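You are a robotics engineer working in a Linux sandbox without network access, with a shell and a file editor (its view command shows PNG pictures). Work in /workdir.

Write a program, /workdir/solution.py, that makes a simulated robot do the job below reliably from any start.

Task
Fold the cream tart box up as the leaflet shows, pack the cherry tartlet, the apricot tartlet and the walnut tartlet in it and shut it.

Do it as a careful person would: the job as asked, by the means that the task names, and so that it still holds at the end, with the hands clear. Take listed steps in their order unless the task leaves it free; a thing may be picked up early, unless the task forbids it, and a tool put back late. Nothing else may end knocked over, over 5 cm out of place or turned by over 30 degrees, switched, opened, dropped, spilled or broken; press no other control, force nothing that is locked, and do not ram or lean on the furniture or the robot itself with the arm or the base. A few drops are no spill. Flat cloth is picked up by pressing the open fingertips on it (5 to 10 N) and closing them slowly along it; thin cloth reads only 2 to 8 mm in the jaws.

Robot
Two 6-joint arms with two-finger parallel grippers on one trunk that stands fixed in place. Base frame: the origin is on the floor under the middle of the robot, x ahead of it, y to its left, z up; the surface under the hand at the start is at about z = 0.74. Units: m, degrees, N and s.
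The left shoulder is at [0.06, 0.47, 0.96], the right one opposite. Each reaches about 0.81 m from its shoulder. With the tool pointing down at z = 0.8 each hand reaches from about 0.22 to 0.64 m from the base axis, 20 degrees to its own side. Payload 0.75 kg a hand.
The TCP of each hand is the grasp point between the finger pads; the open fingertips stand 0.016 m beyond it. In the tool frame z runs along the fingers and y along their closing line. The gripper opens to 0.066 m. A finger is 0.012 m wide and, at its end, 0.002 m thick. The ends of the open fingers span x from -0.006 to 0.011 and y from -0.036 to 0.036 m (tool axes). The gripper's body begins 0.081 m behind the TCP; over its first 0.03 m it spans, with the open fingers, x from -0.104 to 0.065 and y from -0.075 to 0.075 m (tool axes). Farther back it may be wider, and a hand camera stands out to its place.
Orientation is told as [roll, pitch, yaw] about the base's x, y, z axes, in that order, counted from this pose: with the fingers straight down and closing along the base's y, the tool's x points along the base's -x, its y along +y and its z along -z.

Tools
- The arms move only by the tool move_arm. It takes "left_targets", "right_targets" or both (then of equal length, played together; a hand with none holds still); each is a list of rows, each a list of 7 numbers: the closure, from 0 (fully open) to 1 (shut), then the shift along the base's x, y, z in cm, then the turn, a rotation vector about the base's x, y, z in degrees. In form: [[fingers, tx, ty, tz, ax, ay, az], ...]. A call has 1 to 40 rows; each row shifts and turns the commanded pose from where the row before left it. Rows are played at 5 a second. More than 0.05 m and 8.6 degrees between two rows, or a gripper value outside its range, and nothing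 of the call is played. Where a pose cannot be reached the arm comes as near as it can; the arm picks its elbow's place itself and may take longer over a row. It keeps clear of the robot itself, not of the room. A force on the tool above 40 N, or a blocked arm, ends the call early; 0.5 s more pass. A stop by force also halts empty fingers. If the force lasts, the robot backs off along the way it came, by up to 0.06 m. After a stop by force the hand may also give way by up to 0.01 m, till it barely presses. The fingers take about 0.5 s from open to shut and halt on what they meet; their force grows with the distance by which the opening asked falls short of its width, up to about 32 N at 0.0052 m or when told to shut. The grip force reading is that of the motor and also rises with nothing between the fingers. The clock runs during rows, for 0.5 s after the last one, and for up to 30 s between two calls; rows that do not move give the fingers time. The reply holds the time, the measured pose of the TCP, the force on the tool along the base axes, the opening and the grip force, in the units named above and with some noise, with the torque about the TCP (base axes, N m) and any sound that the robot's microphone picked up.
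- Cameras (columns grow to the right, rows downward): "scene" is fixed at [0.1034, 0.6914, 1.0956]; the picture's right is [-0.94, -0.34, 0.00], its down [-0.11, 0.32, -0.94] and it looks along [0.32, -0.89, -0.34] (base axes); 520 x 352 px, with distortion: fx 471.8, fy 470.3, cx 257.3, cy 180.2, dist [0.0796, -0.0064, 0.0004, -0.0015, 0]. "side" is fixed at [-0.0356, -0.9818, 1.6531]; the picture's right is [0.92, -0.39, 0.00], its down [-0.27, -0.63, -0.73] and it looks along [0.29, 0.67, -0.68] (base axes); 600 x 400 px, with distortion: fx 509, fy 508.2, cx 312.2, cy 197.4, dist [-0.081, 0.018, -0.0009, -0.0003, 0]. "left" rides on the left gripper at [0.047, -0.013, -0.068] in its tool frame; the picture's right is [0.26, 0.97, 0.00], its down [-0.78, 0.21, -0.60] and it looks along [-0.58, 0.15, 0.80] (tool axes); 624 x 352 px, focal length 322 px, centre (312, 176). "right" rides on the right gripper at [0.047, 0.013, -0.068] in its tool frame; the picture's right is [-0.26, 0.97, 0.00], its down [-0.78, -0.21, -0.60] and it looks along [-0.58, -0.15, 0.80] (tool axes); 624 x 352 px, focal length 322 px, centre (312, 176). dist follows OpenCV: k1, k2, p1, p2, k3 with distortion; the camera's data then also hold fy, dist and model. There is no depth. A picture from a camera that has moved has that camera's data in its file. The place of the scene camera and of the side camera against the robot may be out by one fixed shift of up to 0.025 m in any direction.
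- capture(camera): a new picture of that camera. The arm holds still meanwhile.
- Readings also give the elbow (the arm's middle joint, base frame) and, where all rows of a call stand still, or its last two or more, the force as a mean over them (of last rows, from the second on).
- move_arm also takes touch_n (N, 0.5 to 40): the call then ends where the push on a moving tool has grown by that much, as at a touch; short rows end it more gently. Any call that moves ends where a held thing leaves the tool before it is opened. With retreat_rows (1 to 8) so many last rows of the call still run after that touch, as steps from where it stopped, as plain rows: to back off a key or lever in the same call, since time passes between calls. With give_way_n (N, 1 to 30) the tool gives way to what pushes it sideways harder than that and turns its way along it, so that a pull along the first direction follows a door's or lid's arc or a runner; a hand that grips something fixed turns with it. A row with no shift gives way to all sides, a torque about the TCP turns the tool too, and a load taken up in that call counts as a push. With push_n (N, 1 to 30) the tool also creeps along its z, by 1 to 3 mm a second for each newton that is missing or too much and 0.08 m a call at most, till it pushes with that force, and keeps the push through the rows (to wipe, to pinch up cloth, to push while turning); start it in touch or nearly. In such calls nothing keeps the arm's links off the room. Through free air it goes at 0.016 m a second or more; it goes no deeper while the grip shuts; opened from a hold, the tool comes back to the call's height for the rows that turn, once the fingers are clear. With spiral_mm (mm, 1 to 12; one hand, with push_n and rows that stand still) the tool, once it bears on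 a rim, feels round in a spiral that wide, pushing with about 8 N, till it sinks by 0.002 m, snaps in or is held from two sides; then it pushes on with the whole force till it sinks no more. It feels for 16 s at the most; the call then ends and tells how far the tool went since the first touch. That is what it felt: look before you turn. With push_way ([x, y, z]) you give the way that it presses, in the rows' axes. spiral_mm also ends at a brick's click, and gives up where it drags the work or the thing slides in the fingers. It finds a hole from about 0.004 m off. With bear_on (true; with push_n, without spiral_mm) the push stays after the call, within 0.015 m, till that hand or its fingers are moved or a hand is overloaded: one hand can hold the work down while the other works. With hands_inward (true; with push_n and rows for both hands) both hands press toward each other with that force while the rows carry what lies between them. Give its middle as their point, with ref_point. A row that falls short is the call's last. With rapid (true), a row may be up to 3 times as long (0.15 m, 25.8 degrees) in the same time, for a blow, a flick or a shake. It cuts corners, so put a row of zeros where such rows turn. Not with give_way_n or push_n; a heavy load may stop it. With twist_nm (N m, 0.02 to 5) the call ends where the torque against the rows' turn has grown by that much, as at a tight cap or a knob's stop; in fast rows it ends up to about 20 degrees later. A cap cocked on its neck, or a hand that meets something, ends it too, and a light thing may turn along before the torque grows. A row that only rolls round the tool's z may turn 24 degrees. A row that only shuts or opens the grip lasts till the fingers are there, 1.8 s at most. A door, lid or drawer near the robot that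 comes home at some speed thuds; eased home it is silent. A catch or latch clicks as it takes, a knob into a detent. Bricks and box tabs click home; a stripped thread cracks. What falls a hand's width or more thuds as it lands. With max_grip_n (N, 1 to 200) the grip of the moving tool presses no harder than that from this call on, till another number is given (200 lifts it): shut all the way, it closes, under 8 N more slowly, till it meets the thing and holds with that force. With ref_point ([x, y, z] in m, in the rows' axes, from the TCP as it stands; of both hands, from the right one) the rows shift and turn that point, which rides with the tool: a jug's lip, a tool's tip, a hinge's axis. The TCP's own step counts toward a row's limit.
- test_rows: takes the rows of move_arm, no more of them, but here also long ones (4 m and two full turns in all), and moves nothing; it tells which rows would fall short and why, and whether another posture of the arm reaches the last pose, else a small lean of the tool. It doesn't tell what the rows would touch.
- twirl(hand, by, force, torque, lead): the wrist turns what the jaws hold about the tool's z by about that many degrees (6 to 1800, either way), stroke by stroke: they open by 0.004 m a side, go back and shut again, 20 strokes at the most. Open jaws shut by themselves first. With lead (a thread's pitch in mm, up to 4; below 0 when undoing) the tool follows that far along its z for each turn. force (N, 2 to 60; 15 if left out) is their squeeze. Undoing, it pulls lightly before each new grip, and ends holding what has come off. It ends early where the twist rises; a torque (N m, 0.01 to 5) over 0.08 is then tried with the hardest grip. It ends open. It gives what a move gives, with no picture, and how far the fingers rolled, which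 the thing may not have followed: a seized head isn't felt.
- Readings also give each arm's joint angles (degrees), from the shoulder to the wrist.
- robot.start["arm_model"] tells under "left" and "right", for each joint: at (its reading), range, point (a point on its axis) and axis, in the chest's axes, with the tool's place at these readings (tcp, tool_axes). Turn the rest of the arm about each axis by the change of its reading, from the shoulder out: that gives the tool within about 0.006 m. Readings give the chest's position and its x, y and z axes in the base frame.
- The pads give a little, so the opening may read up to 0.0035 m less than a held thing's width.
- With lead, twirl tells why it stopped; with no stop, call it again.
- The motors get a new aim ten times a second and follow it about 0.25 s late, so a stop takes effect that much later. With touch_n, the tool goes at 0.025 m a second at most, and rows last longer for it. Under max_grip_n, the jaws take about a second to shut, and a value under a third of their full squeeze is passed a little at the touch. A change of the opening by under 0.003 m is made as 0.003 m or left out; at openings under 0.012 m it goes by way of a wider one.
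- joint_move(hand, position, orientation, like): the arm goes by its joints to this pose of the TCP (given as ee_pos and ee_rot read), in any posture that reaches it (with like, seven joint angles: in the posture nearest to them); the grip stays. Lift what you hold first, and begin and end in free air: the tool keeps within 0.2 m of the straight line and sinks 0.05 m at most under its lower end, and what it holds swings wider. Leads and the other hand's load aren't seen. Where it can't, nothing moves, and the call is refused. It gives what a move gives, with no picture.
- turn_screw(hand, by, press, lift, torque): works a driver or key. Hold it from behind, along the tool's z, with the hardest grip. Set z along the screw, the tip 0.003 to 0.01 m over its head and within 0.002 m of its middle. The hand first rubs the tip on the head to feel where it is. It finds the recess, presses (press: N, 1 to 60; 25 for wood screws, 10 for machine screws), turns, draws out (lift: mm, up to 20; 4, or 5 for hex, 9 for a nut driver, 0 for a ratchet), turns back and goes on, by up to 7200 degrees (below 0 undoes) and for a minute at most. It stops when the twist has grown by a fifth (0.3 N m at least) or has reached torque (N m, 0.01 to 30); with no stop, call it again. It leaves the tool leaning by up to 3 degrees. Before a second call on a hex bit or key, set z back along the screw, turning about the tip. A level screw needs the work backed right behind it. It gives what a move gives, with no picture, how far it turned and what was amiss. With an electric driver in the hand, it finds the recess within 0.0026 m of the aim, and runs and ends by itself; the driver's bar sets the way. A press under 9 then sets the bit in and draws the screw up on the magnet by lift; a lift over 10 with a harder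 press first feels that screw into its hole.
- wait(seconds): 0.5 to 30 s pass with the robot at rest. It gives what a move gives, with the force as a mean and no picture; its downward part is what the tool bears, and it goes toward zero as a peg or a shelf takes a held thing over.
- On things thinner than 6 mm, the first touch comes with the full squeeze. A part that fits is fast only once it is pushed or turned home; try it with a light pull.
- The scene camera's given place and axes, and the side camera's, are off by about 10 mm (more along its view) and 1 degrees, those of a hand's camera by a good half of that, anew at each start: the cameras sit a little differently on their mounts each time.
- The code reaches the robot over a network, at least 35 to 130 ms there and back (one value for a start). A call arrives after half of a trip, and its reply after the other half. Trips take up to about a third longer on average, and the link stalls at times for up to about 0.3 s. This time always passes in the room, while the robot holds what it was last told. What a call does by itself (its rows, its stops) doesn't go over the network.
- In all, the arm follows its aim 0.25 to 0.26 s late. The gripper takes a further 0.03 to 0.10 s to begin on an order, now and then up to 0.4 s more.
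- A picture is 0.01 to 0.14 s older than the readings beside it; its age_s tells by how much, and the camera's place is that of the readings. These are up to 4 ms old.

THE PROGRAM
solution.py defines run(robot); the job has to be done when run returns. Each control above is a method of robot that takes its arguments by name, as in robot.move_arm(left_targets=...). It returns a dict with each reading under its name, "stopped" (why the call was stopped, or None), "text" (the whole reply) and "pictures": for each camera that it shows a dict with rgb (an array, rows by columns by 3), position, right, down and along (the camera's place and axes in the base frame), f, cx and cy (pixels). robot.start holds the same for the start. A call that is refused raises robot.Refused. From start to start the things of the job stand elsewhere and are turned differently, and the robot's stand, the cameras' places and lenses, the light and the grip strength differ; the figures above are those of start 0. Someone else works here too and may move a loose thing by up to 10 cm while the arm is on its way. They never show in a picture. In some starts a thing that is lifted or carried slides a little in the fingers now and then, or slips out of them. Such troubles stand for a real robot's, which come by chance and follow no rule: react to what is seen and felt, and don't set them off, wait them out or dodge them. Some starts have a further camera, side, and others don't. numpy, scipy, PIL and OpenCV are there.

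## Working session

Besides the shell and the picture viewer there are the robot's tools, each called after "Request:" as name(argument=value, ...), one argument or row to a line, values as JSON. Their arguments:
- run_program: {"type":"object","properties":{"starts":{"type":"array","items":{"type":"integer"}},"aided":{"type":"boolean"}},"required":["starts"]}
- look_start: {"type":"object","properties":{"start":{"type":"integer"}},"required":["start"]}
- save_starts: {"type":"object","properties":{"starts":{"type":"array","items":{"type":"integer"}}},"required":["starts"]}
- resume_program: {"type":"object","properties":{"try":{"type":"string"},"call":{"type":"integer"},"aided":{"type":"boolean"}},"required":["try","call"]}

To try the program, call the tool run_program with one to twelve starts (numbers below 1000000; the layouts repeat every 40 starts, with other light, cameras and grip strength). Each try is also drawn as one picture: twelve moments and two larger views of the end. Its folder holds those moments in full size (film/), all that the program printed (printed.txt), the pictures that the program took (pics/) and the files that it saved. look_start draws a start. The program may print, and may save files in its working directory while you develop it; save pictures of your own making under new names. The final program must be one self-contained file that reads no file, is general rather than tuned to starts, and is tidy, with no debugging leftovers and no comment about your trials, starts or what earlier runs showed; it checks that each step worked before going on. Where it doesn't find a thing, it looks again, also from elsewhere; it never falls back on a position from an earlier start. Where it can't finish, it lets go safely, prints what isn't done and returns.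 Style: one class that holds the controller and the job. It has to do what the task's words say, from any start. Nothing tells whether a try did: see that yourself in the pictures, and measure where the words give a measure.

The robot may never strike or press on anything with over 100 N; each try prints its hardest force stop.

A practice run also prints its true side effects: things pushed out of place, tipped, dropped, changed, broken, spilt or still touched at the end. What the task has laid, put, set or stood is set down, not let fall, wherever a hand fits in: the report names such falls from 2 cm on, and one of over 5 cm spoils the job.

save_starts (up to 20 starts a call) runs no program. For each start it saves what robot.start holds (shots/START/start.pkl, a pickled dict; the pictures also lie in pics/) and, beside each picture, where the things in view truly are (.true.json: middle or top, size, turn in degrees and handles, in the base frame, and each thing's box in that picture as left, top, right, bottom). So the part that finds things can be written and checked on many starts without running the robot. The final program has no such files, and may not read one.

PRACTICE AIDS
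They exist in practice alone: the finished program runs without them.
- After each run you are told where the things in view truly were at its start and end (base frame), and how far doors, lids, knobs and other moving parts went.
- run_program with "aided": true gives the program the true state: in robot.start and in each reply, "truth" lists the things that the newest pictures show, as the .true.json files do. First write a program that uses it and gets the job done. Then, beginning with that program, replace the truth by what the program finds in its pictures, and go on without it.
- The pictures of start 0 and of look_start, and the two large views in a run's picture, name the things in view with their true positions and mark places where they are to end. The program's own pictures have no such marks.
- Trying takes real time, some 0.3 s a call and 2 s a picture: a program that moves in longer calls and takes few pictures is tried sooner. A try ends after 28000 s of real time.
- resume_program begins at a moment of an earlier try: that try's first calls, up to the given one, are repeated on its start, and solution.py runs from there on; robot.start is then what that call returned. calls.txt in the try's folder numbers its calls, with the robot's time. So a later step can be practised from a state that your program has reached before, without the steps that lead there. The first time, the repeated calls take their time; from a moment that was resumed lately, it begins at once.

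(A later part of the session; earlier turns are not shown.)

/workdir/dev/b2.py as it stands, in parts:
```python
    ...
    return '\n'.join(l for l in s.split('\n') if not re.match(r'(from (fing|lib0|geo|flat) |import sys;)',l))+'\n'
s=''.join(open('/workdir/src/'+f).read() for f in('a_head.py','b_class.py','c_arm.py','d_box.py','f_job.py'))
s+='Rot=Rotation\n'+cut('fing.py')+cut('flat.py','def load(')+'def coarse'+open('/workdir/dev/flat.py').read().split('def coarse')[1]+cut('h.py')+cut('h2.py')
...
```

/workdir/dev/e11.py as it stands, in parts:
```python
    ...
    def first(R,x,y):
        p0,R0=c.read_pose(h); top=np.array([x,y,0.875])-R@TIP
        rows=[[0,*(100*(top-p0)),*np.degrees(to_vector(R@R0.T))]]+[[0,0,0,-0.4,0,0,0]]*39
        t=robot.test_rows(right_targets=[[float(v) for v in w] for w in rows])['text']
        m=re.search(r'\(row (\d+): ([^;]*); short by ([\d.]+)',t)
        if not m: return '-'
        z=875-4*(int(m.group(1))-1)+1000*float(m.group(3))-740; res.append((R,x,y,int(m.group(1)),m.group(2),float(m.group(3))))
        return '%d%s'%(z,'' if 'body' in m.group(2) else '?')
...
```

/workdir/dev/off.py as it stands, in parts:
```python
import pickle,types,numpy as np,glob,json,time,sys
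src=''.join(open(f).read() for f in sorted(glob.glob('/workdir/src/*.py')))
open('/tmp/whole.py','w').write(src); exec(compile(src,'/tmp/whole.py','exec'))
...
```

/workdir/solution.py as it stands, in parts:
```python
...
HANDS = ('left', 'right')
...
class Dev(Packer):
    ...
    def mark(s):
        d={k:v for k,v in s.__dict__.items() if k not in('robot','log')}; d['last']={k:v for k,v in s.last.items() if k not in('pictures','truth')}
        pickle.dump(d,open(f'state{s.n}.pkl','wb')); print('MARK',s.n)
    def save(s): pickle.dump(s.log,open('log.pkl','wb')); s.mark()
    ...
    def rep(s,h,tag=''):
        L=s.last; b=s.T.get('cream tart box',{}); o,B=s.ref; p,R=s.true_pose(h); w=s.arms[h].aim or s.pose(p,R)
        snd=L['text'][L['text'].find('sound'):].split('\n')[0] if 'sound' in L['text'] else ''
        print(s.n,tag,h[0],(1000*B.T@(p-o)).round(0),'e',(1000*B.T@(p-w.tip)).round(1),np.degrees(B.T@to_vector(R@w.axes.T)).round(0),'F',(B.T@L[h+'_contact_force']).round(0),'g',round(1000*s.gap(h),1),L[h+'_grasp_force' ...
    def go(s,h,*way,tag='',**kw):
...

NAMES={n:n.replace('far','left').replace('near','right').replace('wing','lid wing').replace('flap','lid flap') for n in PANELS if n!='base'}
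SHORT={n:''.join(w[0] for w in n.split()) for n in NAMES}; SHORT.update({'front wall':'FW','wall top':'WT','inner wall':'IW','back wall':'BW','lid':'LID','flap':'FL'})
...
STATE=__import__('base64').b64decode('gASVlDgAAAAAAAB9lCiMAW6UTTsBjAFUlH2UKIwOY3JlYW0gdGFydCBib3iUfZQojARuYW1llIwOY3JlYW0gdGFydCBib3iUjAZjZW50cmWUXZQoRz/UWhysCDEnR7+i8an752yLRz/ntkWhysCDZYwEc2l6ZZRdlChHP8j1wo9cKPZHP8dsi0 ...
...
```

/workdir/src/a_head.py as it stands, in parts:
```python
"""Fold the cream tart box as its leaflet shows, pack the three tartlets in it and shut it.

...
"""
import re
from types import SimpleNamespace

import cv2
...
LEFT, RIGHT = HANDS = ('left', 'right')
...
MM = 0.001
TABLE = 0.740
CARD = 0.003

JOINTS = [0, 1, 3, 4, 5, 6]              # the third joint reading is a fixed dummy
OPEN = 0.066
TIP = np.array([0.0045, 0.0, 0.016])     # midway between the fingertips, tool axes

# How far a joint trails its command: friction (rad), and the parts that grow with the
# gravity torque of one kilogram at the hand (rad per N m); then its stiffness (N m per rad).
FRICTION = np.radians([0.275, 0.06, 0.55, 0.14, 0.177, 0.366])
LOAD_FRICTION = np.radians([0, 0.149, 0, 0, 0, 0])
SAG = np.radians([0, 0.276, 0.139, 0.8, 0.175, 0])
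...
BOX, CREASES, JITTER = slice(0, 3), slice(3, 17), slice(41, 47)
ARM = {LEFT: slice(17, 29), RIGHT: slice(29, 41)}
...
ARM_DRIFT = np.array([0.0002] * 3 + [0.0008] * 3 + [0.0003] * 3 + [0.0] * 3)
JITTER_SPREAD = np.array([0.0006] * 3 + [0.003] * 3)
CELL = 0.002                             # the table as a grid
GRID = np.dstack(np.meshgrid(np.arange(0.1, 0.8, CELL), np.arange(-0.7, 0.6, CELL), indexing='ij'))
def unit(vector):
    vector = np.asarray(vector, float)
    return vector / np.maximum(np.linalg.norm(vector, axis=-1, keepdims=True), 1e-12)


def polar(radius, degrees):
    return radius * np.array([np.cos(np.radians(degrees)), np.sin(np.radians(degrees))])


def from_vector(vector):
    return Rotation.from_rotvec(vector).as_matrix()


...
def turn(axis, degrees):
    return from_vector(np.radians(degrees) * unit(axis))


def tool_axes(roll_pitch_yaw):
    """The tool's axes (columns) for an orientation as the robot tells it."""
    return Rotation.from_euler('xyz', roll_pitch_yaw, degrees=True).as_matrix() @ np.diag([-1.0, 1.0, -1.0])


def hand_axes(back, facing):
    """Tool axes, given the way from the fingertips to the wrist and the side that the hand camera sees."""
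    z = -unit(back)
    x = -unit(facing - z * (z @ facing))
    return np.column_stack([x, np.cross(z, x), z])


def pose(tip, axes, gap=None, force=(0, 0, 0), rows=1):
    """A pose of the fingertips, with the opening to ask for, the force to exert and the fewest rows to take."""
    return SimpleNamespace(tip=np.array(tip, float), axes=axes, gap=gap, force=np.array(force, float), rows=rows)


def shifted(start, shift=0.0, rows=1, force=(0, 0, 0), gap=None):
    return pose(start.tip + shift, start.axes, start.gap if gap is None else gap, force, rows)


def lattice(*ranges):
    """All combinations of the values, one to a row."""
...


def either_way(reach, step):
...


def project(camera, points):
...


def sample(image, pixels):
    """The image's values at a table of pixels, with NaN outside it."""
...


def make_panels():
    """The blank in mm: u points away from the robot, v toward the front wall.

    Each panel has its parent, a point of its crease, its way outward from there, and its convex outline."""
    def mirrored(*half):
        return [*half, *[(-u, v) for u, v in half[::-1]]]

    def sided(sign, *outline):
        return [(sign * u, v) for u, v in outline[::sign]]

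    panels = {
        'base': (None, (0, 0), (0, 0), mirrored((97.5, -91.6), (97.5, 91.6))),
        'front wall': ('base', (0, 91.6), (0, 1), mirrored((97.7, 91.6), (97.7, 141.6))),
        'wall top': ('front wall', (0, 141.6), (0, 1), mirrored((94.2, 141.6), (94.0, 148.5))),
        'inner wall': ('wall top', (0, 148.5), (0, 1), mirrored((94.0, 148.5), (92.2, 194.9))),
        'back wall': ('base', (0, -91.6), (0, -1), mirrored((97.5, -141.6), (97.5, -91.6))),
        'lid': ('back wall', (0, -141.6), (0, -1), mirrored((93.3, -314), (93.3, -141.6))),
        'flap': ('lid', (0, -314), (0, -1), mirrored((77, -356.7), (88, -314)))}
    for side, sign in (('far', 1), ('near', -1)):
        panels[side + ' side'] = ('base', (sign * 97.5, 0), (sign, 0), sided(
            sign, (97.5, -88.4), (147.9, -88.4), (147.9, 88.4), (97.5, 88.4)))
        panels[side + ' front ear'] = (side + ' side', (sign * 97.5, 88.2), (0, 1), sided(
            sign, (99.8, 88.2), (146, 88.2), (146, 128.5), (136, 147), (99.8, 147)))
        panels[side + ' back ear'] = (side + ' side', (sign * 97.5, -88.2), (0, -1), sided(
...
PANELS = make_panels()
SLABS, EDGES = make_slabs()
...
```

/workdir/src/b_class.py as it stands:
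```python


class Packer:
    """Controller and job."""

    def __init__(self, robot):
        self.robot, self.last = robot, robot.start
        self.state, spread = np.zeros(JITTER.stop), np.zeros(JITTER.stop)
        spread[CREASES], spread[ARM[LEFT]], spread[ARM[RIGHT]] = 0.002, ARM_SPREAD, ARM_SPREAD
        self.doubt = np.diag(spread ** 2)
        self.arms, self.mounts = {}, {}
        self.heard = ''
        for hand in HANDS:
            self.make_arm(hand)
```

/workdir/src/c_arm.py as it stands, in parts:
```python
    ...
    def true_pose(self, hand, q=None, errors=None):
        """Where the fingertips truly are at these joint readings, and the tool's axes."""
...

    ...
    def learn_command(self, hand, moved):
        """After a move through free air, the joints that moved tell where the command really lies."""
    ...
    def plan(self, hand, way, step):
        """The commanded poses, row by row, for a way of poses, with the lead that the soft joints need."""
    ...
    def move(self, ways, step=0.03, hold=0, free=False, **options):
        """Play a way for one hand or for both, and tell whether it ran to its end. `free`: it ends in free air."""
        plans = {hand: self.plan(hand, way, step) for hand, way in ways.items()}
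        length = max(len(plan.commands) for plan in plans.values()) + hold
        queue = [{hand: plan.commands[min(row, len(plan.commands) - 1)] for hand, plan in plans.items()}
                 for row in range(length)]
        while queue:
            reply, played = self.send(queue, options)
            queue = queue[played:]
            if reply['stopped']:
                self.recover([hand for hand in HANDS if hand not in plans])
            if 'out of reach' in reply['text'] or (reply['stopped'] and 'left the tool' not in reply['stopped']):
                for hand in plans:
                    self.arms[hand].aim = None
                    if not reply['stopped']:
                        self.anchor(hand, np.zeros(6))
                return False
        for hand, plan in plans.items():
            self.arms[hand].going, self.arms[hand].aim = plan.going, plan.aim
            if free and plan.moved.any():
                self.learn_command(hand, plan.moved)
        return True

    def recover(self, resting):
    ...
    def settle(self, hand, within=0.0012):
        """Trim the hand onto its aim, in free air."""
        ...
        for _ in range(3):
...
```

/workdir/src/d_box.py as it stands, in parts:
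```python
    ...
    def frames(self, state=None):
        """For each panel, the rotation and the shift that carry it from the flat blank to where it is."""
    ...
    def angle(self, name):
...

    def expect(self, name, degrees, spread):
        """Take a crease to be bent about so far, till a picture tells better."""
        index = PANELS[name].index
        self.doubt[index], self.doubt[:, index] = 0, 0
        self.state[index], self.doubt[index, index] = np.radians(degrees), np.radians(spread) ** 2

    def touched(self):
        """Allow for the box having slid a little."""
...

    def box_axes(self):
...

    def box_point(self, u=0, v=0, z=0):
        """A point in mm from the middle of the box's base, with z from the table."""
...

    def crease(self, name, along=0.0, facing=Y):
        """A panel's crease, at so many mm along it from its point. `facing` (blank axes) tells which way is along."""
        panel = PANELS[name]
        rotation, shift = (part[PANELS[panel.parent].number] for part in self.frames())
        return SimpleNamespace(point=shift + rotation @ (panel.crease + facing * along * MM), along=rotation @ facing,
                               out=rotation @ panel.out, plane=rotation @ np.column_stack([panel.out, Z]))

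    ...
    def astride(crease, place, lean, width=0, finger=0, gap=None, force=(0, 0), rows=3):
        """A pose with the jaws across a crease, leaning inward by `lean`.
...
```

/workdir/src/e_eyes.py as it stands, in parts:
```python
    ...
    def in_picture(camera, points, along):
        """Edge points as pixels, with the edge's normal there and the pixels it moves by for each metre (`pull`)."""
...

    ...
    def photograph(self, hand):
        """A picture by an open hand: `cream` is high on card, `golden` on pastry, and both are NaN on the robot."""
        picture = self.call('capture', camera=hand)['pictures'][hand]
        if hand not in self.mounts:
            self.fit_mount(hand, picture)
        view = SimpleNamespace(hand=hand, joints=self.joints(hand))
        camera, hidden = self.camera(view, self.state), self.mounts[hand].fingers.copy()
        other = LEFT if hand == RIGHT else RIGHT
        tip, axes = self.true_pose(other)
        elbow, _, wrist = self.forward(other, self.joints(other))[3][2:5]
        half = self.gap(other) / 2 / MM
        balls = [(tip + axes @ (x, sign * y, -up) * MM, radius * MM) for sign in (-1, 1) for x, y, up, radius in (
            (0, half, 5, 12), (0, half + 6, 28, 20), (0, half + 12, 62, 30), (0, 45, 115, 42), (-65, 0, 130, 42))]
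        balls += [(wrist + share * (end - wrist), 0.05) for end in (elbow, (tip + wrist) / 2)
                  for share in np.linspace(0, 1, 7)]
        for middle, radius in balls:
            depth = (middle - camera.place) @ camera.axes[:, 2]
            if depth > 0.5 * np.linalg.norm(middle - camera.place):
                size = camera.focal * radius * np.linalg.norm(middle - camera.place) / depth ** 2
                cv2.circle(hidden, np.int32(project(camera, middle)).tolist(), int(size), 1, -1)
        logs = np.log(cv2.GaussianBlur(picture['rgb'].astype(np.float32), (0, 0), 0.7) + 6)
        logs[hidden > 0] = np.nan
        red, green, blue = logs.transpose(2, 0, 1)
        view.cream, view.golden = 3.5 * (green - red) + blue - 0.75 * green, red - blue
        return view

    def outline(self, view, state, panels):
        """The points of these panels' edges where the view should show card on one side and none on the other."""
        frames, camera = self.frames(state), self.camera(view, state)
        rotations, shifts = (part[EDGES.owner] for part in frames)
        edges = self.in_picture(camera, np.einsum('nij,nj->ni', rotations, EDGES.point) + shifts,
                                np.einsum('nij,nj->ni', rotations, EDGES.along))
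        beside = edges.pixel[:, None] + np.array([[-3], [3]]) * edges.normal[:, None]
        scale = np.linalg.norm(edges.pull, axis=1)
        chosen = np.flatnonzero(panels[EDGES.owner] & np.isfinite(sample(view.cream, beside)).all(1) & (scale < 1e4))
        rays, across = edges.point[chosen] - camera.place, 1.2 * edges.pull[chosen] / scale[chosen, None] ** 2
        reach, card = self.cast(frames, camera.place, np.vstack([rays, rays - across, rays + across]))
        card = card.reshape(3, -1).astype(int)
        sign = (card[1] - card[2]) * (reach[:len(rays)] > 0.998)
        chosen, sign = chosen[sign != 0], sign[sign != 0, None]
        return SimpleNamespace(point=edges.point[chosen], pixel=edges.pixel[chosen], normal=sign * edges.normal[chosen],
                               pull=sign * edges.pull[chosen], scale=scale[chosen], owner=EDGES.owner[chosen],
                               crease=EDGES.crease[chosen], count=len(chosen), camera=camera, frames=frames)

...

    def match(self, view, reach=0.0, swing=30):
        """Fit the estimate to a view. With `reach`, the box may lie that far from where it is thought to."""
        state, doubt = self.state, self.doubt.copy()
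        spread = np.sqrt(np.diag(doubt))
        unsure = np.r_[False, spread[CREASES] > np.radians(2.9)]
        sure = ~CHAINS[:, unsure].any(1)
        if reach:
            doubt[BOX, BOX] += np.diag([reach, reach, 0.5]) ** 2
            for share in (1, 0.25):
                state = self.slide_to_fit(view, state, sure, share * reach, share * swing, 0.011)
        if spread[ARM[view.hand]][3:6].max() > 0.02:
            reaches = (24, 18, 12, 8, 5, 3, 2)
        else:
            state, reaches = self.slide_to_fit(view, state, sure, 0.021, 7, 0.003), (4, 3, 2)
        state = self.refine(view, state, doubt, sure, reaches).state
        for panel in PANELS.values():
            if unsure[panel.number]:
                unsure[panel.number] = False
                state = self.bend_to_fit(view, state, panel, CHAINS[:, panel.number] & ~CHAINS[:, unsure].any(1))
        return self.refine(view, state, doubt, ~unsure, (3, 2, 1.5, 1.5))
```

```bash
cd /workdir && cat >> src/e_eyes.py <<'E'

    def look(self, hand, reach=0.0):
        """Update the estimate by a new picture, and tell whether the picture agreed with it."""
        view = self.view = self.photograph(hand)
        self.state[JITTER], self.doubt[JITTER], self.doubt[:, JITTER] = 0, 0, 0
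        self.doubt[JITTER, JITTER] = np.diag(JITTER_SPREAD ** 2)
        self.doubt[ARM[hand], ARM[hand]] += np.diag(ARM_DRIFT ** 2)
        fit = self.match(view)
        if reach and fit.share < 0.85:
            fit = max(fit, self.match(view, reach), key=lambda one: one.score)
        view.fit = fit
        if fit.share < 0.6 or fit.found.sum() < (50 if reach else 12):
            return not reach and fit.sought.sum() < 20
        self.state, self.doubt = fit.state, (fit.doubt + fit.doubt.T) / 2
        return True

    def from_above(self, view, height):
        """A view's `golden` on the table's grid, for things of this height."""
        camera = self.camera(view, np.r_[self.state[:JITTER.start], view.fit.state[JITTER]])
        cells = np.dstack([GRID, np.full(GRID.shape[:2], TABLE + height)])
        steep = unit(camera.place - cells)[..., 2] > 0.6
        return np.where(steep, sample(view.golden, project(camera, cells)), np.float32(np.nan))

    def map_table(self, views):
        """Find how far each cell of the table lies inside anything that is neither wood nor the flat blank."""
        blank = np.zeros(GRID.shape[:2], np.uint8)
        for panel in PANELS.values():
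            corners = np.array([self.box_point(*corner / MM)[:2] for corner in panel.outline])
            cv2.fillConvexPoly(blank, np.int32((corners - GRID[0, 0]) / CELL)[:, ::-1].copy(), 1)
        maps = [self.from_above(view, 0.003) for view in views]
        for hand in HANDS:
            self.card_tint[hand] = np.nanmedian([one[blank > 0] for one, view in zip(maps, views) if view.hand == hand])
        warmest = np.fmax.reduce([one - self.card_tint[view.hand] for one, view in zip(maps, views)])
        taken = (warmest < 0) & (cv2.dilate(blank, np.ones((7, 7))) == 0) & (GRID[..., 0] > 0.24)
        taken = cv2.morphologyEx(np.uint8(taken), cv2.MORPH_OPEN, np.ones((4, 4)))
        for contour in cv2.findContours(taken, cv2.RETR_EXTERNAL, cv2.CHAIN_APPROX_SIMPLE)[0]:
            cv2.drawContours(taken, [contour], -1, int(cv2.contourArea(contour) > 150), -1)
        taken = cv2.morphologyEx(taken, cv2.MORPH_CLOSE, np.ones((25, 25)))
        self.clearance = CELL * (cv2.distanceTransform(1 - taken, cv2.DIST_L2, 5)
                                 - cv2.distanceTransform(taken, cv2.DIST_L2, 5))

    def tartlets_in_view(self):
        """The middles of the golden discs of a tartlet's size that the last picture shows."""
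        golden = self.from_above(self.view, 0.017) - self.card_tint[self.view.hand]
        seen, golden = np.float32(np.isfinite(golden)), np.float32(np.clip(np.nan_to_num(golden), 0, 0.8))
        radius = np.hypot(*np.meshgrid(*[either_way(0.036, CELL)] * 2))

        def mean(inner, outer):
            ring = np.float32((radius >= inner) & (radius < outer))
            area = cv2.filter2D(seen, -1, ring, borderType=cv2.BORDER_CONSTANT)
            total = cv2.filter2D(golden, -1, ring, borderType=cv2.BORDER_CONSTANT)
            return np.where(area > 0.6 * ring.sum(), total / np.maximum(area, 1), np.nan)

        crust = mean(0.015, 0.026)
        score = np.nan_to_num(np.where(crust > 0.5, crust - mean(0.026, 0.035), 0))
        found = []
        while score.max() > 0.25:
            middle = GRID[np.unravel_index(score.argmax(), score.shape)]
            score[np.linalg.norm(GRID - middle, axis=2) < 0.042] = 0
            found.append(np.r_[middle, TABLE])
        return found
E
cat > src/f_moves.py <<'E'

    # ------------------------------------------------------------------ moves

    def go(self, hand, *way, **options):
        self.move({hand: way}, **options)

    def here(self, hand):
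        return self.arms[hand].aim or pose(*self.true_pose(hand))

    def pause(self, seconds):
        self.call('wait', seconds=seconds)

    def travel(self, hand, goal, height=0.12):
        """Go to a pose in free air by way of a safe height."""
        start, level = self.here(hand), TABLE + height
        way = [pose([*start.tip[:2], level], start.axes)] if start.tip[2] < level else []
        over = pose([*goal.tip[:2], max(level, goal.tip[2])], goal.axes, goal.gap)
        way += self.unwound(hand, way[-1] if way else start, over)
        self.go(hand, *way, shifted(goal), shifted(goal), free=True)

    def unwound(self, hand, start, goal):
        """Poses on a straight line that roll the wrist the way round that its range allows."""
        shoulder, ends = self.arms[hand].points[1], []
        for end in (start, goal):
            wrist = end.tip - HAND * end.axes[:, 2]
            heading = np.arctan2(wrist[1] - shoulder[1], wrist[0] - shoulder[0])
            tilt = Rotation.align_vectors([end.axes[:, 2]], [-Z])[0]
            level = tilt.inv().as_matrix() @ end.axes
            roll = (np.arctan2(-level[1, 0], -level[0, 0]) - heading + np.pi) % (2 * np.pi) - np.pi
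            ends.append(np.r_[end.tip, tilt.as_rotvec(), heading + roll])
        return [pose(now[:3], from_vector(now[3:6]) @ tool_axes([0, 0, np.degrees(now[6])]), goal.gap)
                for now in np.linspace(*ends, 5)[1:]]

    def park(self, hand):
        side = 1 if hand == LEFT else -1
        self.travel(hand, pose([0.3, 0.3 * side, 1.03], tool_axes([0, 0, -35 * side]), OPEN), self.headroom())

    def headroom(self):
        """A height over the table at which the hands pass over the box."""
        return max(self.box_points()[:, 2].max() - TABLE, 0.04) + 0.05

    def look_at(self, hand, target, facing, height, aside=0.1, reach=0.13):
        """Look at a point from so far above it and back from it, as near to that as the arm reaches."""
        shoulder = self.arms[hand].points[1]
        wrist = target + (height + HAND) * Z - aside * facing - shoulder
        wrist[:2] = unit(wrist[:2]) * np.clip(np.linalg.norm(wrist[:2]), 0.2, np.sqrt(0.55 ** 2 - wrist[2] ** 2))
        axes = hand_axes(shoulder + wrist - target, facing) @ turn(Y, 10)
        self.travel(hand, pose(shoulder + wrist + HAND * axes[:, 2], axes, OPEN), self.headroom())
        return self.look(hand, reach)

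    def survey(self, hand, *names, v=0):
        """Find the box and the angles of these creases, from more places than one if need be."""
        ahead = -Y if hand == LEFT else Y
        places = ((ahead, 0.26, 0.1), (X, 0.3, 0.1), (unit(ahead + X), 0.25, 0.2), (unit(ahead - X), 0.33, 0.05))
        found = False
        for facing, height, aside in places:
            found = self.look_at(hand, self.box_point(0, v), facing, max(height, self.headroom())) or found
            if found and all(self.spread(name) < 2.9 for name in names):
                return
        if not found:
            raise RuntimeError('the box is not to be seen')

    def aim(self, hand, target, shift, height=None):
        """Go near the pose that `target` gives, look at the box from there, and return the pose as it then is."""
        planned = target()
        self.travel(hand, shifted(planned, shift, gap=OPEN), height or self.headroom())
        if not self.look(hand) or np.linalg.norm(target().tip - planned.tip) > 0.025:
            raise RuntimeError('the box is not as it was')
        return target()

    def come_down(self, hand, goal, last=0.010):
        """Sink to just above a pose and trim the hand's place there."""
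        self.go(hand, shifted(goal, (last + 0.02) * Z), shifted(goal, last * Z, 3), hold=1, free=True)
        self.settle(hand, 0.002)

    def grip_card(self, hand, goal, force=25):
        """Shut the jaws on the faces of a panel."""
        self.go(hand, shifted(goal, rows=3, gap=0.0005), hold=2, max_grip_n=force)
        self.check_card(hand)

    def check_card(self, hand):
        if not 0.0008 < self.gap(hand) < 0.011:
            raise RuntimeError('the %s hand holds no card' % hand)

    def let_go(self, hand, gap=0.03, rise=0.04):
        here = self.here(hand)
        self.go(hand, shifted(here, rows=4, gap=gap), shifted(here, -rise * here.axes[:, 2], 2, gap=gap), free=True)
        self.touched()

    def lift_off(self, hand, rise=0.05):
        here = self.here(hand)
        self.go(hand, shifted(here, rows=2), shifted(here, 0.008 * Z, 2), shifted(here, rise * Z, 2), free=True)
        self.touched()

    def pressing(self, hand, u, v, lean):
        """The shut fingers on the flat card, leaning toward the hand's own side."""
        axes, side = self.box_axes(), 1 if hand == LEFT else -1
        return pose(self.box_point(u, v, 3 + 2 * np.sin(np.radians(lean))),
                    hand_axes(axes @ np.r_[0, polar(1, 90 - side * lean)], axes[:, 0]), 0.0)

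    def hold_down(self, hand, u, v, lean, press=15, height=None):
        goal = self.aim(hand, lambda: self.pressing(hand, u, v, lean), 0.085 * Z, height)
        self.go(hand, shifted(goal, 0.08 * Z, 3), max_grip_n=200)
        self.come_down(hand, goal)
        self.go(hand, shifted(goal, rows=2), shifted(goal, rows=2, force=-press * Z))

    def withdraw(self):
        """Open both hands and draw them back along their fingers, clear of the box."""
        for hand in HANDS:
            self.arms[hand].aim = None
            here = self.here(hand)
            if here.tip[2] < TABLE + self.headroom():
                gap = min(self.gap(hand) + 0.016, OPEN)
                away = self.here(hand).tip - 0.05 * here.axes[:, 2] + 0.01 * Z
                away += 0.01 * unit(self.arms[hand].points[1] - away)
                with suppress(RuntimeError):
                    self.go(hand, shifted(here, rows=4, gap=gap), pose(away, here.axes, rows=4), max_grip_n=200)
        for hand in HANDS:
            with suppress(RuntimeError):
                self.park(hand)
        self.touched()

    # ------------------------------------------------------------------ placing the box

    def station(self, wanted, work, swing=12):
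        """The place (x, y, yaw) nearest to the wanted one where the box is clear of other things,
        and where the hands reach and have room for these (hand, pose) pairs."""
        def in_box(points):
            return (np.array(points) - self.box_point()) @ self.box_axes()

        changes = lattice(either_way(0.1, 0.01), either_way(0.16, 0.01), np.radians(either_way(swing, 4)))
        places = np.array([*wanted[:2], np.radians(wanted[2])]) + changes
        rotations, middles = from_vector(places[:, 2:] * Z), np.c_[places[:, :2], np.full(len(places), TABLE)]

        def placed(points):
            return np.einsum('kij,nj->kni', rotations, in_box(points)) + middles[:, None]

        solid, fault = list(self.box_points()[::8]), np.zeros(len(places))
        for hand, goal in work:
            solid += [goal.tip + goal.axes @ (x, sign * y, -up) for sign in (-1, 1) for y, up in (
                (goal.gap / 2 + 0.003, 0), (goal.gap / 2 + 0.04, 0.07), (0.075, 0.097)) for x in (-0.3 * up, 0.2 * up)]
            tcp, wrist = placed([goal.tip - goal.axes @ TIP, goal.tip - HAND * goal.axes[:, 2]]).transpose(1, 0, 2)
            fault += 3 * np.maximum(np.linalg.norm(wrist - self.arms[hand].points[1], axis=1) - REACH, 0)
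            fault += 3 * np.maximum(np.interp(tcp[:, 2], *TRUNK) - tcp[:, 0], 0)
        cells = (placed([point for point in solid if point[2] < TABLE + 0.032])[..., :2] - GRID[0, 0]) / CELL
        fault += np.maximum(0.012 - np.fmin.reduce(sample(self.clearance, cells[..., ::-1]), 1), 0)
        return places[np.argmin(15 * fault + np.linalg.norm(changes * (1, 1, 0.25), axis=1))]

    def is_at(self, place, within=0.015):
        return np.linalg.norm((place - self.state[BOX]) * (1, 1, 0.12)) < within

    def carry_box(self, hand, place):
        """Slide the box, which the hand holds by a wall, to a new place."""
        here, (tip, _) = self.here(hand), self.true_pose(hand)
        swing, middle = from_vector((place[2] - self.state[2]) * Z), self.box_point()
        self.go(hand, pose(np.r_[place[:2], TABLE] + swing @ (here.tip - middle), swing @ here.axes, rows=3), step=0.012)
        self.state[BOX] = *(self.true_pose(hand)[0] + swing @ (middle - tip))[:2], place[2]
        self.touched()
        self.check_card(hand)

    def drag_blank(self, place):
        """Slide the flat blank over the table under the pressing fingertips."""
        goal = self.aim(RIGHT, lambda: pose(self.box_point(0, -60, 3), self.box_axes() @ tool_axes([0, 0, 90]), 0.04), 0.1 * Z)
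        shift = np.r_[place[:2] - self.state[:2], 0]
        self.come_down(RIGHT, goal)
        self.go(RIGHT, shifted(goal, 0, 2, -12 * Z), shifted(goal, 0, 1, 3 * unit(shift) - 12 * Z),
                shifted(goal, shift, 3, 3 * unit(shift) - 12 * Z), step=0.015)
        self.state[:2] += (self.true_pose(RIGHT)[0] - goal.tip)[:2]
        self.arms[RIGHT].aim.tip[:2] = self.true_pose(RIGHT)[0][:2]
        self.lift_off(RIGHT)

    def on_far_side(self):
        return self.astride(self.crease('far side', 30), polar(24, 100), -10, gap=34)

    def take_far_side(self):
        goal = self.aim(RIGHT, self.on_far_side, 0.055 * Z)
        self.go(RIGHT, shifted(goal, 0.04 * Z), goal, hold=1, free=True)
        self.grip_card(RIGHT, goal)

    def bring_box(self, place):
        """Have the right hand bring the open box to a place, unless it is there."""
        if self.is_at(place):
            return
        if self.angle('far side') < 60:
            self.drag_blank(place)
        else:
            self.take_far_side()
            self.carry_box(RIGHT, place)
            self.let_go(RIGHT)
        self.survey(RIGHT)
E
rm src/f_job.py
cat > src/g_job.py <<'E'

    # ------------------------------------------------------------------ the job: sides and ears

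    def get_bearings(self):
        """Find the blank, learn both arms' errors on it, and map what else stands on the table."""
        self.park(LEFT)
        self.doubt[BOX, BOX] = np.diag([0.2, 0.2, 0.6]) ** 2
        for guess in ((0.38, -0.15), (0.42, -0.28), (0.34, -0.02)):
            self.state[BOX] = *guess, 0
            if self.look_at(RIGHT, self.box_point(), X, 0.34, reach=0.22):
                break
        else:
            raise RuntimeError('the blank is not to be seen')
        views = [self.view]
        for hand, places in ((RIGHT, ((60, -200, X, 0.24, 0.08), (0, 100, Y, 0.24, 0.15), (-40, -140, Y, 0.1, 0.05))),
                             (LEFT, ((0, 110, -Y, 0.26, 0.12), (30, 220, X, 0.3, 0.1), (0, 140, -Y, 0.08, 0.22)))):
            for u, v, facing, height, aside in places:
                if not self.look_at(hand, self.box_point(u, v), facing, height, aside):
                    self.survey(hand)
                views.append(self.view)
            self.park(hand)
        self.map_table(views)

    def at_edge(self, side, lean=-6.0, outside=8.0, force=(0, 0), gap=None, rows=2):
        """The outer fingertip on the table beside a flat side's ear, the inner one near the slit behind the ear."""
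        crease = self.crease(side + ' side', PINCH_AT[side])
        return self.astride(crease, (48.5 + outside, -0.5), lean, 47, 1, gap, force, rows)

    def side_station(self, side):
        work = [(RIGHT, self.at_edge(side, outside=outside)) for outside in (8, -6)]
        work.append((RIGHT, self.astride(self.crease(side + ' side', BEND_AT[side]), (57, 0), -8, 66, 1)))
        if side == 'near':
            return self.station((0.405, -0.23, -10), work)
        middle = np.array([0.48, -0.31]) - (self.at_edge(side).tip - self.box_point())[:2]
        return self.station((*middle, np.degrees(self.state[2])), work, swing=0)

    def pinch_up(self, side):
        """Start a side off the table: one fingertip presses into the slit, the other squeezes the ear's edge,
        and the hand rolls over the first."""
        def rolled(lean, press, gap=0, rows=2):
            return self.astride(crease, (1.5 + outside, 1.0), lean, 45, -1, gap, (0, -press), rows)

        self.come_down(RIGHT, self.aim(RIGHT, lambda: self.at_edge(side), 0.04 * Z))
        crease = self.crease(side + ' side', PINCH_AT[side])
        self.go(RIGHT, self.at_edge(side, force=(0, -2), rows=3))
        for force in ((-1, -1), (-2, 0), (-3, 1.5), (-4, 3)):
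            self.go(RIGHT, self.at_edge(side, outside=-6, force=force, rows=3), hold=1)
            outside = ((self.true_pose(RIGHT)[0] - crease.point) @ crease.out + self.gap(RIGHT) / 2) / MM - 48.5
            if outside < -3:
                break
        self.go(RIGHT, self.at_edge(side, -3, outside, (-1, -8)), self.at_edge(side, -2.5, outside, (0, -20)),
                self.at_edge(side, -2, outside, (0, -20), 0, 5), rolled(6, 22), rolled(20, 20), rolled(42, 16, rows=4),
                max_grip_n=17)
        caught = self.gap(RIGHT) > 0.038
        if caught:
            self.pause(3)
        self.go(RIGHT, rolled(24, 10, rows=4), rolled(24, 0, 57 * caught, 3))
        self.go(RIGHT, shifted(self.here(RIGHT), 0.022 * Z, 2, gap=OPEN * caught), free=True)
        self.touched()
        self.expect(side + ' side', 15, 8)

    def bend_side(self, side):
        """Grip a started side by its faces, bend it past upright and hold it there till it has set."""
        def on_faces(slope, lean, gap=0, rows=2):
            skew = np.radians(slope - lean)
            width = max(2.0, depth / np.tan(skew) + 3 / np.sin(skew) - 0.1 * depth)
            tip = polar(50.4, slope) + polar(1.5, slope - 90) - polar(depth, 90 + lean) - polar(0.1 * depth, lean)
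            return self.astride(crease, tip, lean, width, 1, gap, rows=rows)

        def around():
            edge = polar(50.4, self.angle(name))
            return self.astride(self.crease(name, BEND_AT[side]), edge + (9, -min(edge[1], 20)), -8, 66, 1)

        name, peak = side + ' side', 135
        wide = self.aim(RIGHT, around, 0.05 * Z)
        start, crease = self.angle(name), self.crease(name, BEND_AT[side])
        if start < 12:
            raise RuntimeError('the %s still lies flat' % name)
        depth = min(polar(50.4, start)[1], 20) - 1
        self.come_down(RIGHT, wide, 0.012)
        self.expect(name, 45, 20)
        self.go(RIGHT, wide, on_faces(start, -8, None, 4),
                *[on_faces(slope, np.interp(slope, [20, 55, 95, 135], [-7, 0, 12, 47]))
                  for slope in np.linspace(start + 7, peak, 8)], max_grip_n=25)
        self.check_card(RIGHT)
        self.pause(8)
        self.go(RIGHT, *[on_faces(slope, slope - 90, rows=3) for slope in (110, SET * peak + 3)])
        self.expect(name, SET * peak, 10)

    def fold_side(self, side):
        if self.angle(side + ' side') < 12 or not self.is_at(self.side_station(side), 0.03):
            self.bring_box(self.side_station(side))
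        if self.angle(side + ' side') < 12:
            self.pinch_up(side)
        self.bend_side(side)
        self.carry_box(RIGHT, self.side_station('near') if side == 'far' else self.ear_station())
        self.let_go(RIGHT)
        self.survey(RIGHT, side + ' side')

    def on_ear(self, name, angle):
        """The jaws from above on an ear that is bent by this angle."""
        side, end = 1 if 'far' in name else -1, 1 if 'front' in name else -1
        ahead, inward = polar(1, angle)
        way = self.box_axes() @ (-side * inward, end * ahead, 0)
        return pose(self.box_point(97.5 * side, 88.2 * end, 28.5) + 0.036 * way, hand_axes(Z, -side * way), 0.034)

    def ear_station(self):
        work = [(LEFT, self.pressing(LEFT, u, 175, 40)) for u in (-55, 55)]
        work += [(RIGHT, self.on_ear(name, 0)) for name in PANELS if name.endswith(' ear')]
        return self.station((0.36, -0.23, 0), work)

    def roll_in(self, name, holding, peak):
        """Grip a panel where `holding` says for each angle, bend it to `peak` and let it set."""
        def ready():
            return holding(self.angle(name))

        goal = self.aim(RIGHT, ready, -0.055 * ready().axes[:, 2])
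        self.go(RIGHT, shifted(goal, -0.04 * goal.axes[:, 2], 2), shifted(goal, rows=3), hold=1, free=True)
        self.grip_card(RIGHT, goal, 22)
        there = np.linspace(self.angle(name), peak, 2 + int(abs(peak - self.angle(name)) / 6))[1:]
        back = np.linspace(peak, SET * peak, 11)[1:]
        self.expect(name, 50, 25)
        self.go(RIGHT, *[shifted(holding(angle), gap=0.0005) for angle in there])
        self.check_card(RIGHT)
        self.pause(8)
        self.go(RIGHT, *[shifted(holding(angle), gap=0.0005) for angle in back])
        self.expect(name, SET * peak, 12)
        self.let_go(RIGHT, 0.02)

    def fold_ears(self, side):
        names = [name for name in (side + ' front ear', side + ' back ear') if self.angle(name) < EAR_IN]
        if not self.is_at(self.ear_station(), 0.025):
            self.park(LEFT)
            self.bring_box(self.ear_station())
        self.hold_down(LEFT, -55 if side == 'far' else 55, 175, 40)
        for name in names:
            self.roll_in(name, lambda angle: self.on_ear(name, angle), 147)
        self.lift_off(LEFT, 0.08)
        self.expect(side + ' side', self.angle(side + ' side'), 5)
        self.survey(RIGHT, *names)

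    # ------------------------------------------------------------------ the job: the front wall

    def at_front(self, place, lean, width=0, finger=0, gap=None, force=(0, 0), rows=3, along=0):
        return self.astride(self.crease('front wall', along, X), place, lean, width, finger, gap, force, rows)

    def front_station(self):
        work = [(RIGHT, self.on_far_side()), (LEFT, self.at_front((62, -1), -43, 66, 1)),
                (LEFT, self.at_front((120, 25), -50, 50, 1, along=20)), (LEFT, self.at_front((42, 30), -45, 44, 1, along=45))]
        return self.station((0.32, -0.125, 0), work)

    def start_front_wall(self):
        """Tilt the box by its far side, slip a finger under the front wall and bend that up."""
        def under(place, force=(0, 0), rows=3):
            return self.at_front(place, -50, 50, 1, force=force, rows=rows, along=20)

        self.park(LEFT)
        self.take_far_side()
        self.carry_box(RIGHT, self.front_station())
        self.go(LEFT, self.aim(LEFT, lambda: under((120, 25)), 0.05 * Z), free=True)
        held, axes = self.here(RIGHT), self.box_axes()
        self.go(RIGHT, pose(held.tip + axes @ (0.003, 0, 0.044), turn(axes[:, 0], 6.5) @ turn(axes[:, 1], 8) @ held.axes, rows=6),
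                hold=2)
        self.check_card(RIGHT)
        self.expect('front wall', 25, 15)
        self.go(LEFT, under((78, 22)), hold=1)
        self.go(RIGHT, shifted(held, rows=6), shifted(held, rows=3, force=-10 * Z))
        self.go(LEFT, *[under(polar(82, slope) + polar(2, slope - 90), polar(2, slope + 100)) for slope in (25, 40, 55, 70)])
        self.pause(4)
        self.go(LEFT, under(polar(84, 35), rows=5), under((125, 40)))
        self.let_go(RIGHT)
        self.park(RIGHT)
        self.expect('wall top', 4, 2.5)
        self.expect('inner wall', 4, 2.5)
        self.survey(LEFT, 'front wall', v=90)

    def crease_wall_top(self):
        """Press the front wall flat with one hand, and bend the inner wall up over that with the other."""
        def lifting(wall, slope, push=0, clear=(0, 0), rows=3):
            place = polar(50, wall) + polar(31, slope) + polar(2, slope - 90) + clear
            return self.at_front(place, -45, 44, 1, force=polar(push, slope + 90), rows=rows, along=45)

        def flattening(wall, press=0, above=0):
            return self.at_front(polar(34, wall) + (0, 2.5 + above), 36, force=(0, -press), along=-5)

        if not self.is_at(self.front_station(), 0.05):
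            self.park(LEFT)
            self.bring_box(self.front_station())
        start = self.angle('front wall')
        self.go(LEFT, self.aim(LEFT, lambda: lifting(start, start, clear=polar(39, start) + (3, -5)), 0.03 * Z),
                lifting(start, start, clear=(3, -5)), hold=1, free=True)
        self.travel(RIGHT, flattening(start, above=40), self.headroom())
        self.go(RIGHT, flattening(start, above=6), hold=1, free=True, max_grip_n=200)
        self.move({RIGHT: [flattening(start / 2, 3), flattening(0, 10), flattening(0, 22)],
                   LEFT: [lifting(start / 2, 30), lifting(0, 32, 2), lifting(0, 34, 3)]})
        self.go(LEFT, *[lifting(0, slope, 4, rows=4) for slope in (45, 65, 88, 108)])
        self.pause(8)
        self.go(LEFT, lifting(0, 62, rows=5), lifting(0, 62, clear=(25, 25)))
        self.lift_off(RIGHT, 0.07)
        self.expect('front wall', 18, 8)
        self.expect('wall top', 27, 2.8)
        self.expect('inner wall', 25, 10)
        self.survey(RIGHT, 'front wall', v=90)

    def roll_front_wall(self):
        """Stand the front wall up and roll the inner wall over the ears, while the other hand holds the base."""
        def scooping(slope, lean):
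            return self.at_front(polar(41, slope) + polar(1.5, slope - 90), lean, 66, 1, force=polar(3, slope + 95), rows=4)

        def rolling(wall, roll, lean, force, width=None, gap=None):
            tip = polar(50, wall) + polar(6.9, wall + min(roll - 5, 88)) + polar(35, wall + roll) + polar(2.2, wall + roll - 90)
            outward = polar(1, wall - 90)
            width = width or (1.5 - tip @ outward) / (polar(1, lean) @ outward)
            return self.at_front(tip, lean, width, -1, gap, force, 4)

        self.hold_down(RIGHT, 0, -45, 30, 18)
        self.go(LEFT, self.aim(LEFT, lambda: self.at_front((72, 16), -43, 66, 1), 0.06 * Z + 0.02 * Y), free=True)
        self.go(LEFT, self.at_front((62, -1), -43, 66, 1, force=(0, -2)), hold=1)
        self.go(LEFT, self.at_front((41, -1), -44, 66, 1, force=(-1, -1)), hold=1)
        self.go(LEFT, *[scooping(*values) for values in ((15, -45), (35, -47), (55, -50), (72, -54))])
        self.expect('front wall', 72, 8)
        place = self.station((0.32, -0.085, np.degrees(self.state[2])), [(LEFT, self.at_front((3, 12), 4, 20, 1))], swing=0)
        shift, holding, tip = np.r_[place[:2] - self.state[:2], 0], self.here(RIGHT), self.true_pose(RIGHT)[0]
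        self.go(RIGHT, shifted(holding, rows=2, force=2 * unit(shift) - 10 * Z))
        self.move({hand: [shifted(self.here(hand), shift, 3, self.here(hand).force)] for hand in HANDS}, step=0.008)
        slid = (self.true_pose(RIGHT)[0] - tip) * (1, 1, 0)
        self.state[:2] += slid[:2]
        self.touched()
        self.move({RIGHT: [shifted(holding, slid, 3, holding.force)], LEFT: [scooping(80, -55)]}, hold=1)
        self.expect('front wall', 80, 8)
        self.look(LEFT)
        self.go(LEFT, scooping(86, -56))
        for values in ((87, 58, -55, (-3, 0)), (87, 75, -50, (-2, -1)), (88, 95, -45, (-1, -4)), (88, 110, -43, (-1, -6)),
                       (88, 125, -38, (-1, -5)), (88, 142, -28, (-1, -2)), (88, 160, -15, (-1, -2))):
            self.go(LEFT, rolling(*values), max_grip_n=200)
        self.go(LEFT, rolling(89, 178, -3, (0, -2), 10, 0), hold=4)
        for name in ('front wall', 'wall top', 'inner wall'):
            self.expect(name, 90, 2)
        for _ in range(3):
            for height in (20, 25, 30, 35):
                if self.gap(LEFT) > 0.010:
                    self.go(LEFT, self.at_front((1.5, height), 2, 16, 1, 0, (0, 2)), hold=2)
            if self.gap(LEFT) < 0.010:
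                break
            self.go(LEFT, self.at_front((1.5, 26), -3, 24, 1), self.at_front((1.5, 11), -3, 27, 1, force=(0, -3)), hold=1)
            self.go(LEFT, self.at_front((1.5, 10), -2, 10, 1, 0, (0, -1)), hold=6)
        else:
            raise RuntimeError('the inner wall does not come home')
        self.heard = ''
        self.go(LEFT, *[self.at_front((1.5, 18), 0, 9, 1, 0, (0, -press)) for press in (0, 12, 26)], hold=2)
        self.go(LEFT, self.at_front((-3, 18), 0, 30), hold=2)
        self.go(LEFT, self.at_front((-4, 70), 0, 30), free=True)
        for along in (0, 45, -45):
            self.go(LEFT, self.at_front((-4, 68), -10, along=along), self.at_front((-5, 58), -10, along=along), hold=1, free=True)
            self.settle(LEFT)
            for press in (3, 14, 24, 32):
                self.go(LEFT, self.at_front((-5, 52), -10, force=(0, -press), along=along), hold=1)
            self.go(LEFT, self.at_front((-5, 52), -10, along=along), self.at_front((-5, 68), -10, along=along), free=True)
            if self.heard.count('click') > 1:
                break
        self.locked = self.heard.count('click') > 1
        self.lift_off(RIGHT, 0.1)
        self.park(RIGHT)
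        for name in ('far side', 'near side', 'far front ear', 'near front ear'):
            self.expect(name, 88, 2.8)
        self.survey(LEFT, v=40)

    # ------------------------------------------------------------------ the job: the lid

    def on_front_wall(self):
        return self.at_front((-3, 26), 0, gap=40)

    def take_front_wall(self):
        goal = self.aim(LEFT, self.on_front_wall, 0.055 * Z, 0.1)
        self.go(LEFT, shifted(goal, 0.04 * Z), goal, hold=1, free=True)
        self.grip_card(LEFT, goal, 200)

    def behind_lid(self, place, lean=-45, width=66, force=(0, 0), rows=3):
        return self.astride(self.crease('back wall', 0, X), place, lean, width, 1, None, force, rows)

    def lid_station(self):
        return self.station((0.32, -0.05, 0), [(LEFT, self.on_front_wall()), (LEFT, self.at_front((14, 30), 0))])

    def raise_lid(self):
        """Tilt the box by its front wall, slip a finger under the lid and bend the back wall up with it."""
        self.take_front_wall()
        self.carry_box(LEFT, self.lid_station())
        self.go(RIGHT, self.aim(RIGHT, lambda: self.behind_lid((285, 20)), 0.07 * Z), free=True)
        held, crease = self.here(LEFT), self.crease('front wall', 0, X)
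        tilt = turn(crease.along, -17)
        self.go(LEFT, pose(crease.point + tilt @ (held.tip - crease.point) + 0.002 * Z, tilt @ held.axes, rows=5), hold=2)
        self.go(RIGHT, self.behind_lid((238, 16)), hold=1)
        self.move({LEFT: [shifted(held, rows=8, force=-3 * Z)], RIGHT: [self.behind_lid((238, 20), rows=8)]})
        self.let_go(LEFT)
        self.expect('back wall', 4, 2)
        self.hold_down(LEFT, 0, 30, 25)
        self.expect('back wall', 35, 15)
        self.expect('lid', 11, 6)
        self.go(RIGHT, *[self.behind_lid(polar(236, slope) + polar(2, slope - 90), np.interp(slope, [30, 90], [-45, -25]),
                                         np.interp(slope, [30, 70], [66, 30]), polar(1, slope + 90))
                         for slope in (15, 30, 50, 70, 85, 100, 108, 116)])
        self.pause(8)
        self.go(RIGHT, self.behind_lid(polar(240, 93), -25, 30), self.behind_lid(polar(240, 70), -35, 30),
                self.behind_lid(polar(240, 50), -40), self.behind_lid(polar(240, 40)), self.behind_lid(polar(290, 40)))
        self.survey(RIGHT, 'back wall', 'lid', v=-130)

    def on_wing(self, name, angle):
        crease = self.crease(name, 135, -Y)
        way = crease.plane @ polar(1, angle)
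        return pose(crease.point + 0.027 * way, hand_axes(crease.along + 0.4 * way, way if 'far' in name else -way), 0.045)

    def on_flap(self, angle):
        """The jaws on the flap bent by this angle, with the lid drawn down to give the wrist room."""
        hinge, goal = self.crease('back wall', 0, X), self.astride(self.crease('flap', 0, X), polar(20, angle), angle - 90, gap=45)
        lower = turn(hinge.along, np.interp(angle - self.flap_from, [0, 70], [0, self.angle('back wall') + self.angle('lid') - 34]))
        return pose(hinge.point + lower @ (goal.tip - hinge.point), lower @ goal.axes, goal.gap)

    def fold_on_lid(self, name):
        if self.here(LEFT).force[2] > -5:
            self.hold_down(LEFT, 0, 30, 25, height=0.1)
        if name == 'flap':
            self.flap_from = self.angle(name)
            self.roll_in(name, self.on_flap, 108)
        else:
            self.roll_in(name, lambda angle: self.on_wing(name, angle), 149)
        self.expect('back wall', self.angle('back wall'), 4)
        self.expect('lid', self.angle('lid'), 2.8)
        self.survey(RIGHT, name, v=-130)

    # ------------------------------------------------------------------ the job: packing and shutting

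    def in_box(self, point):
        return np.all(np.abs((point - self.box_point()) @ self.box_axes())[:2] < 0.09)

    def on_tartlet(self, middle):
        back = (self.arms[LEFT].points[1] - middle) * (1, 1, 0)
        lean = np.clip((np.linalg.norm(back) - REACH + 0.02) / HAND, 0.3, 0.6)
        return pose(middle + 0.010 * Z, hand_axes(unit(back) * lean + Z * np.sqrt(1 - lean ** 2), -unit(back)), OPEN)

    def find_tartlet(self):
        """Bring the left hand over a tartlet that is not yet in the box, and return the tartlet's middle."""
        for x, y in ((0.42, 0.2), (0.3, 0.24), (0.56, 0.2), (0.42, 0.02), (0.42, 0.36)):
            self.look_at(LEFT, np.array([x, y, TABLE]), X, 0.32, reach=0)
            for middle in sorted(self.tartlets_in_view(), key=lambda point: point[1]):
                for _ in range(3 * (not self.in_box(middle))):
                    goal = self.on_tartlet(middle)
                    self.travel(LEFT, shifted(goal, 0.065 * Z + 0.03 * goal.axes[:, 0]), 0.07)
                    self.look(LEFT)
                    near = sorted(self.tartlets_in_view(), key=lambda point: np.linalg.norm(point - middle))
                    if not near or self.in_box(near[0]):
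                        break
                    if np.linalg.norm(near[0] - middle) < 0.012:
                        return near[0]
                    middle = near[0]
        raise RuntimeError('no tartlet is to be seen outside the box')

    def count_tartlets(self):
        self.survey(LEFT, v=10)
        self.packed = [middle for middle in self.tartlets_in_view() if self.in_box(middle)]

    def pack_tartlet(self):
        goal = self.on_tartlet(self.find_tartlet())
        self.come_down(LEFT, goal, 0.025)
        self.go(LEFT, shifted(goal, rows=3), hold=1)
        self.go(LEFT, shifted(goal, gap=0), hold=7, max_grip_n=5)
        u, v = max(((38, -35), (-38, -35), (0, 26)), key=lambda spot: min(
            [0.05] + [np.linalg.norm(self.box_point(*spot) - middle) for middle in self.packed]))
        axes = self.box_axes()
        goal = pose(self.box_point(u, v, 8), hand_axes(axes @ np.r_[0, polar(1, 72)], -axes[:, 1]))
        self.travel(LEFT, shifted(goal, 0.03 * Z), 0.08)
        if self.gap(LEFT) < 0.03:
            raise RuntimeError('the tartlet is not in the hand')
        self.come_down(LEFT, goal)
        self.go(LEFT, shifted(goal, rows=3), hold=1)
        self.go(LEFT, shifted(goal, gap=0.062), hold=2)
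        self.go(LEFT, shifted(goal, 0.08 * Z, 3), free=True, max_grip_n=200)
        self.count_tartlets()

    def shut_lid(self):
        """Push the lid over against one hand, tuck the flap in against the other, and press the lid home."""
        def across(place, lean, gap, force=(0, 0)):
            crease = self.crease('back wall', 0, X)
            return pose(crease.point + crease.plane @ place * MM, hand_axes(crease.plane @ polar(1, 90 + lean), crease.out),
                        gap, crease.plane @ force, 4)

        def pushing(wall, lid, clear=0, push=1.5, up=135):
            outward = polar(1, wall + lid - 90)
            return across(polar(50, wall) + polar(up, wall + lid) + (4 + clear) * outward, -50, 0.05, -push * outward)

        def on_lid(length, slope):
            return np.array([-183.2, 50]) + polar(length, slope)

        def tucking(slope, flap, down, push=0, clear=0):
            corner = on_lid(172.4, slope)
            low = corner + polar(down, slope - flap) + polar(2, slope - flap + 90)
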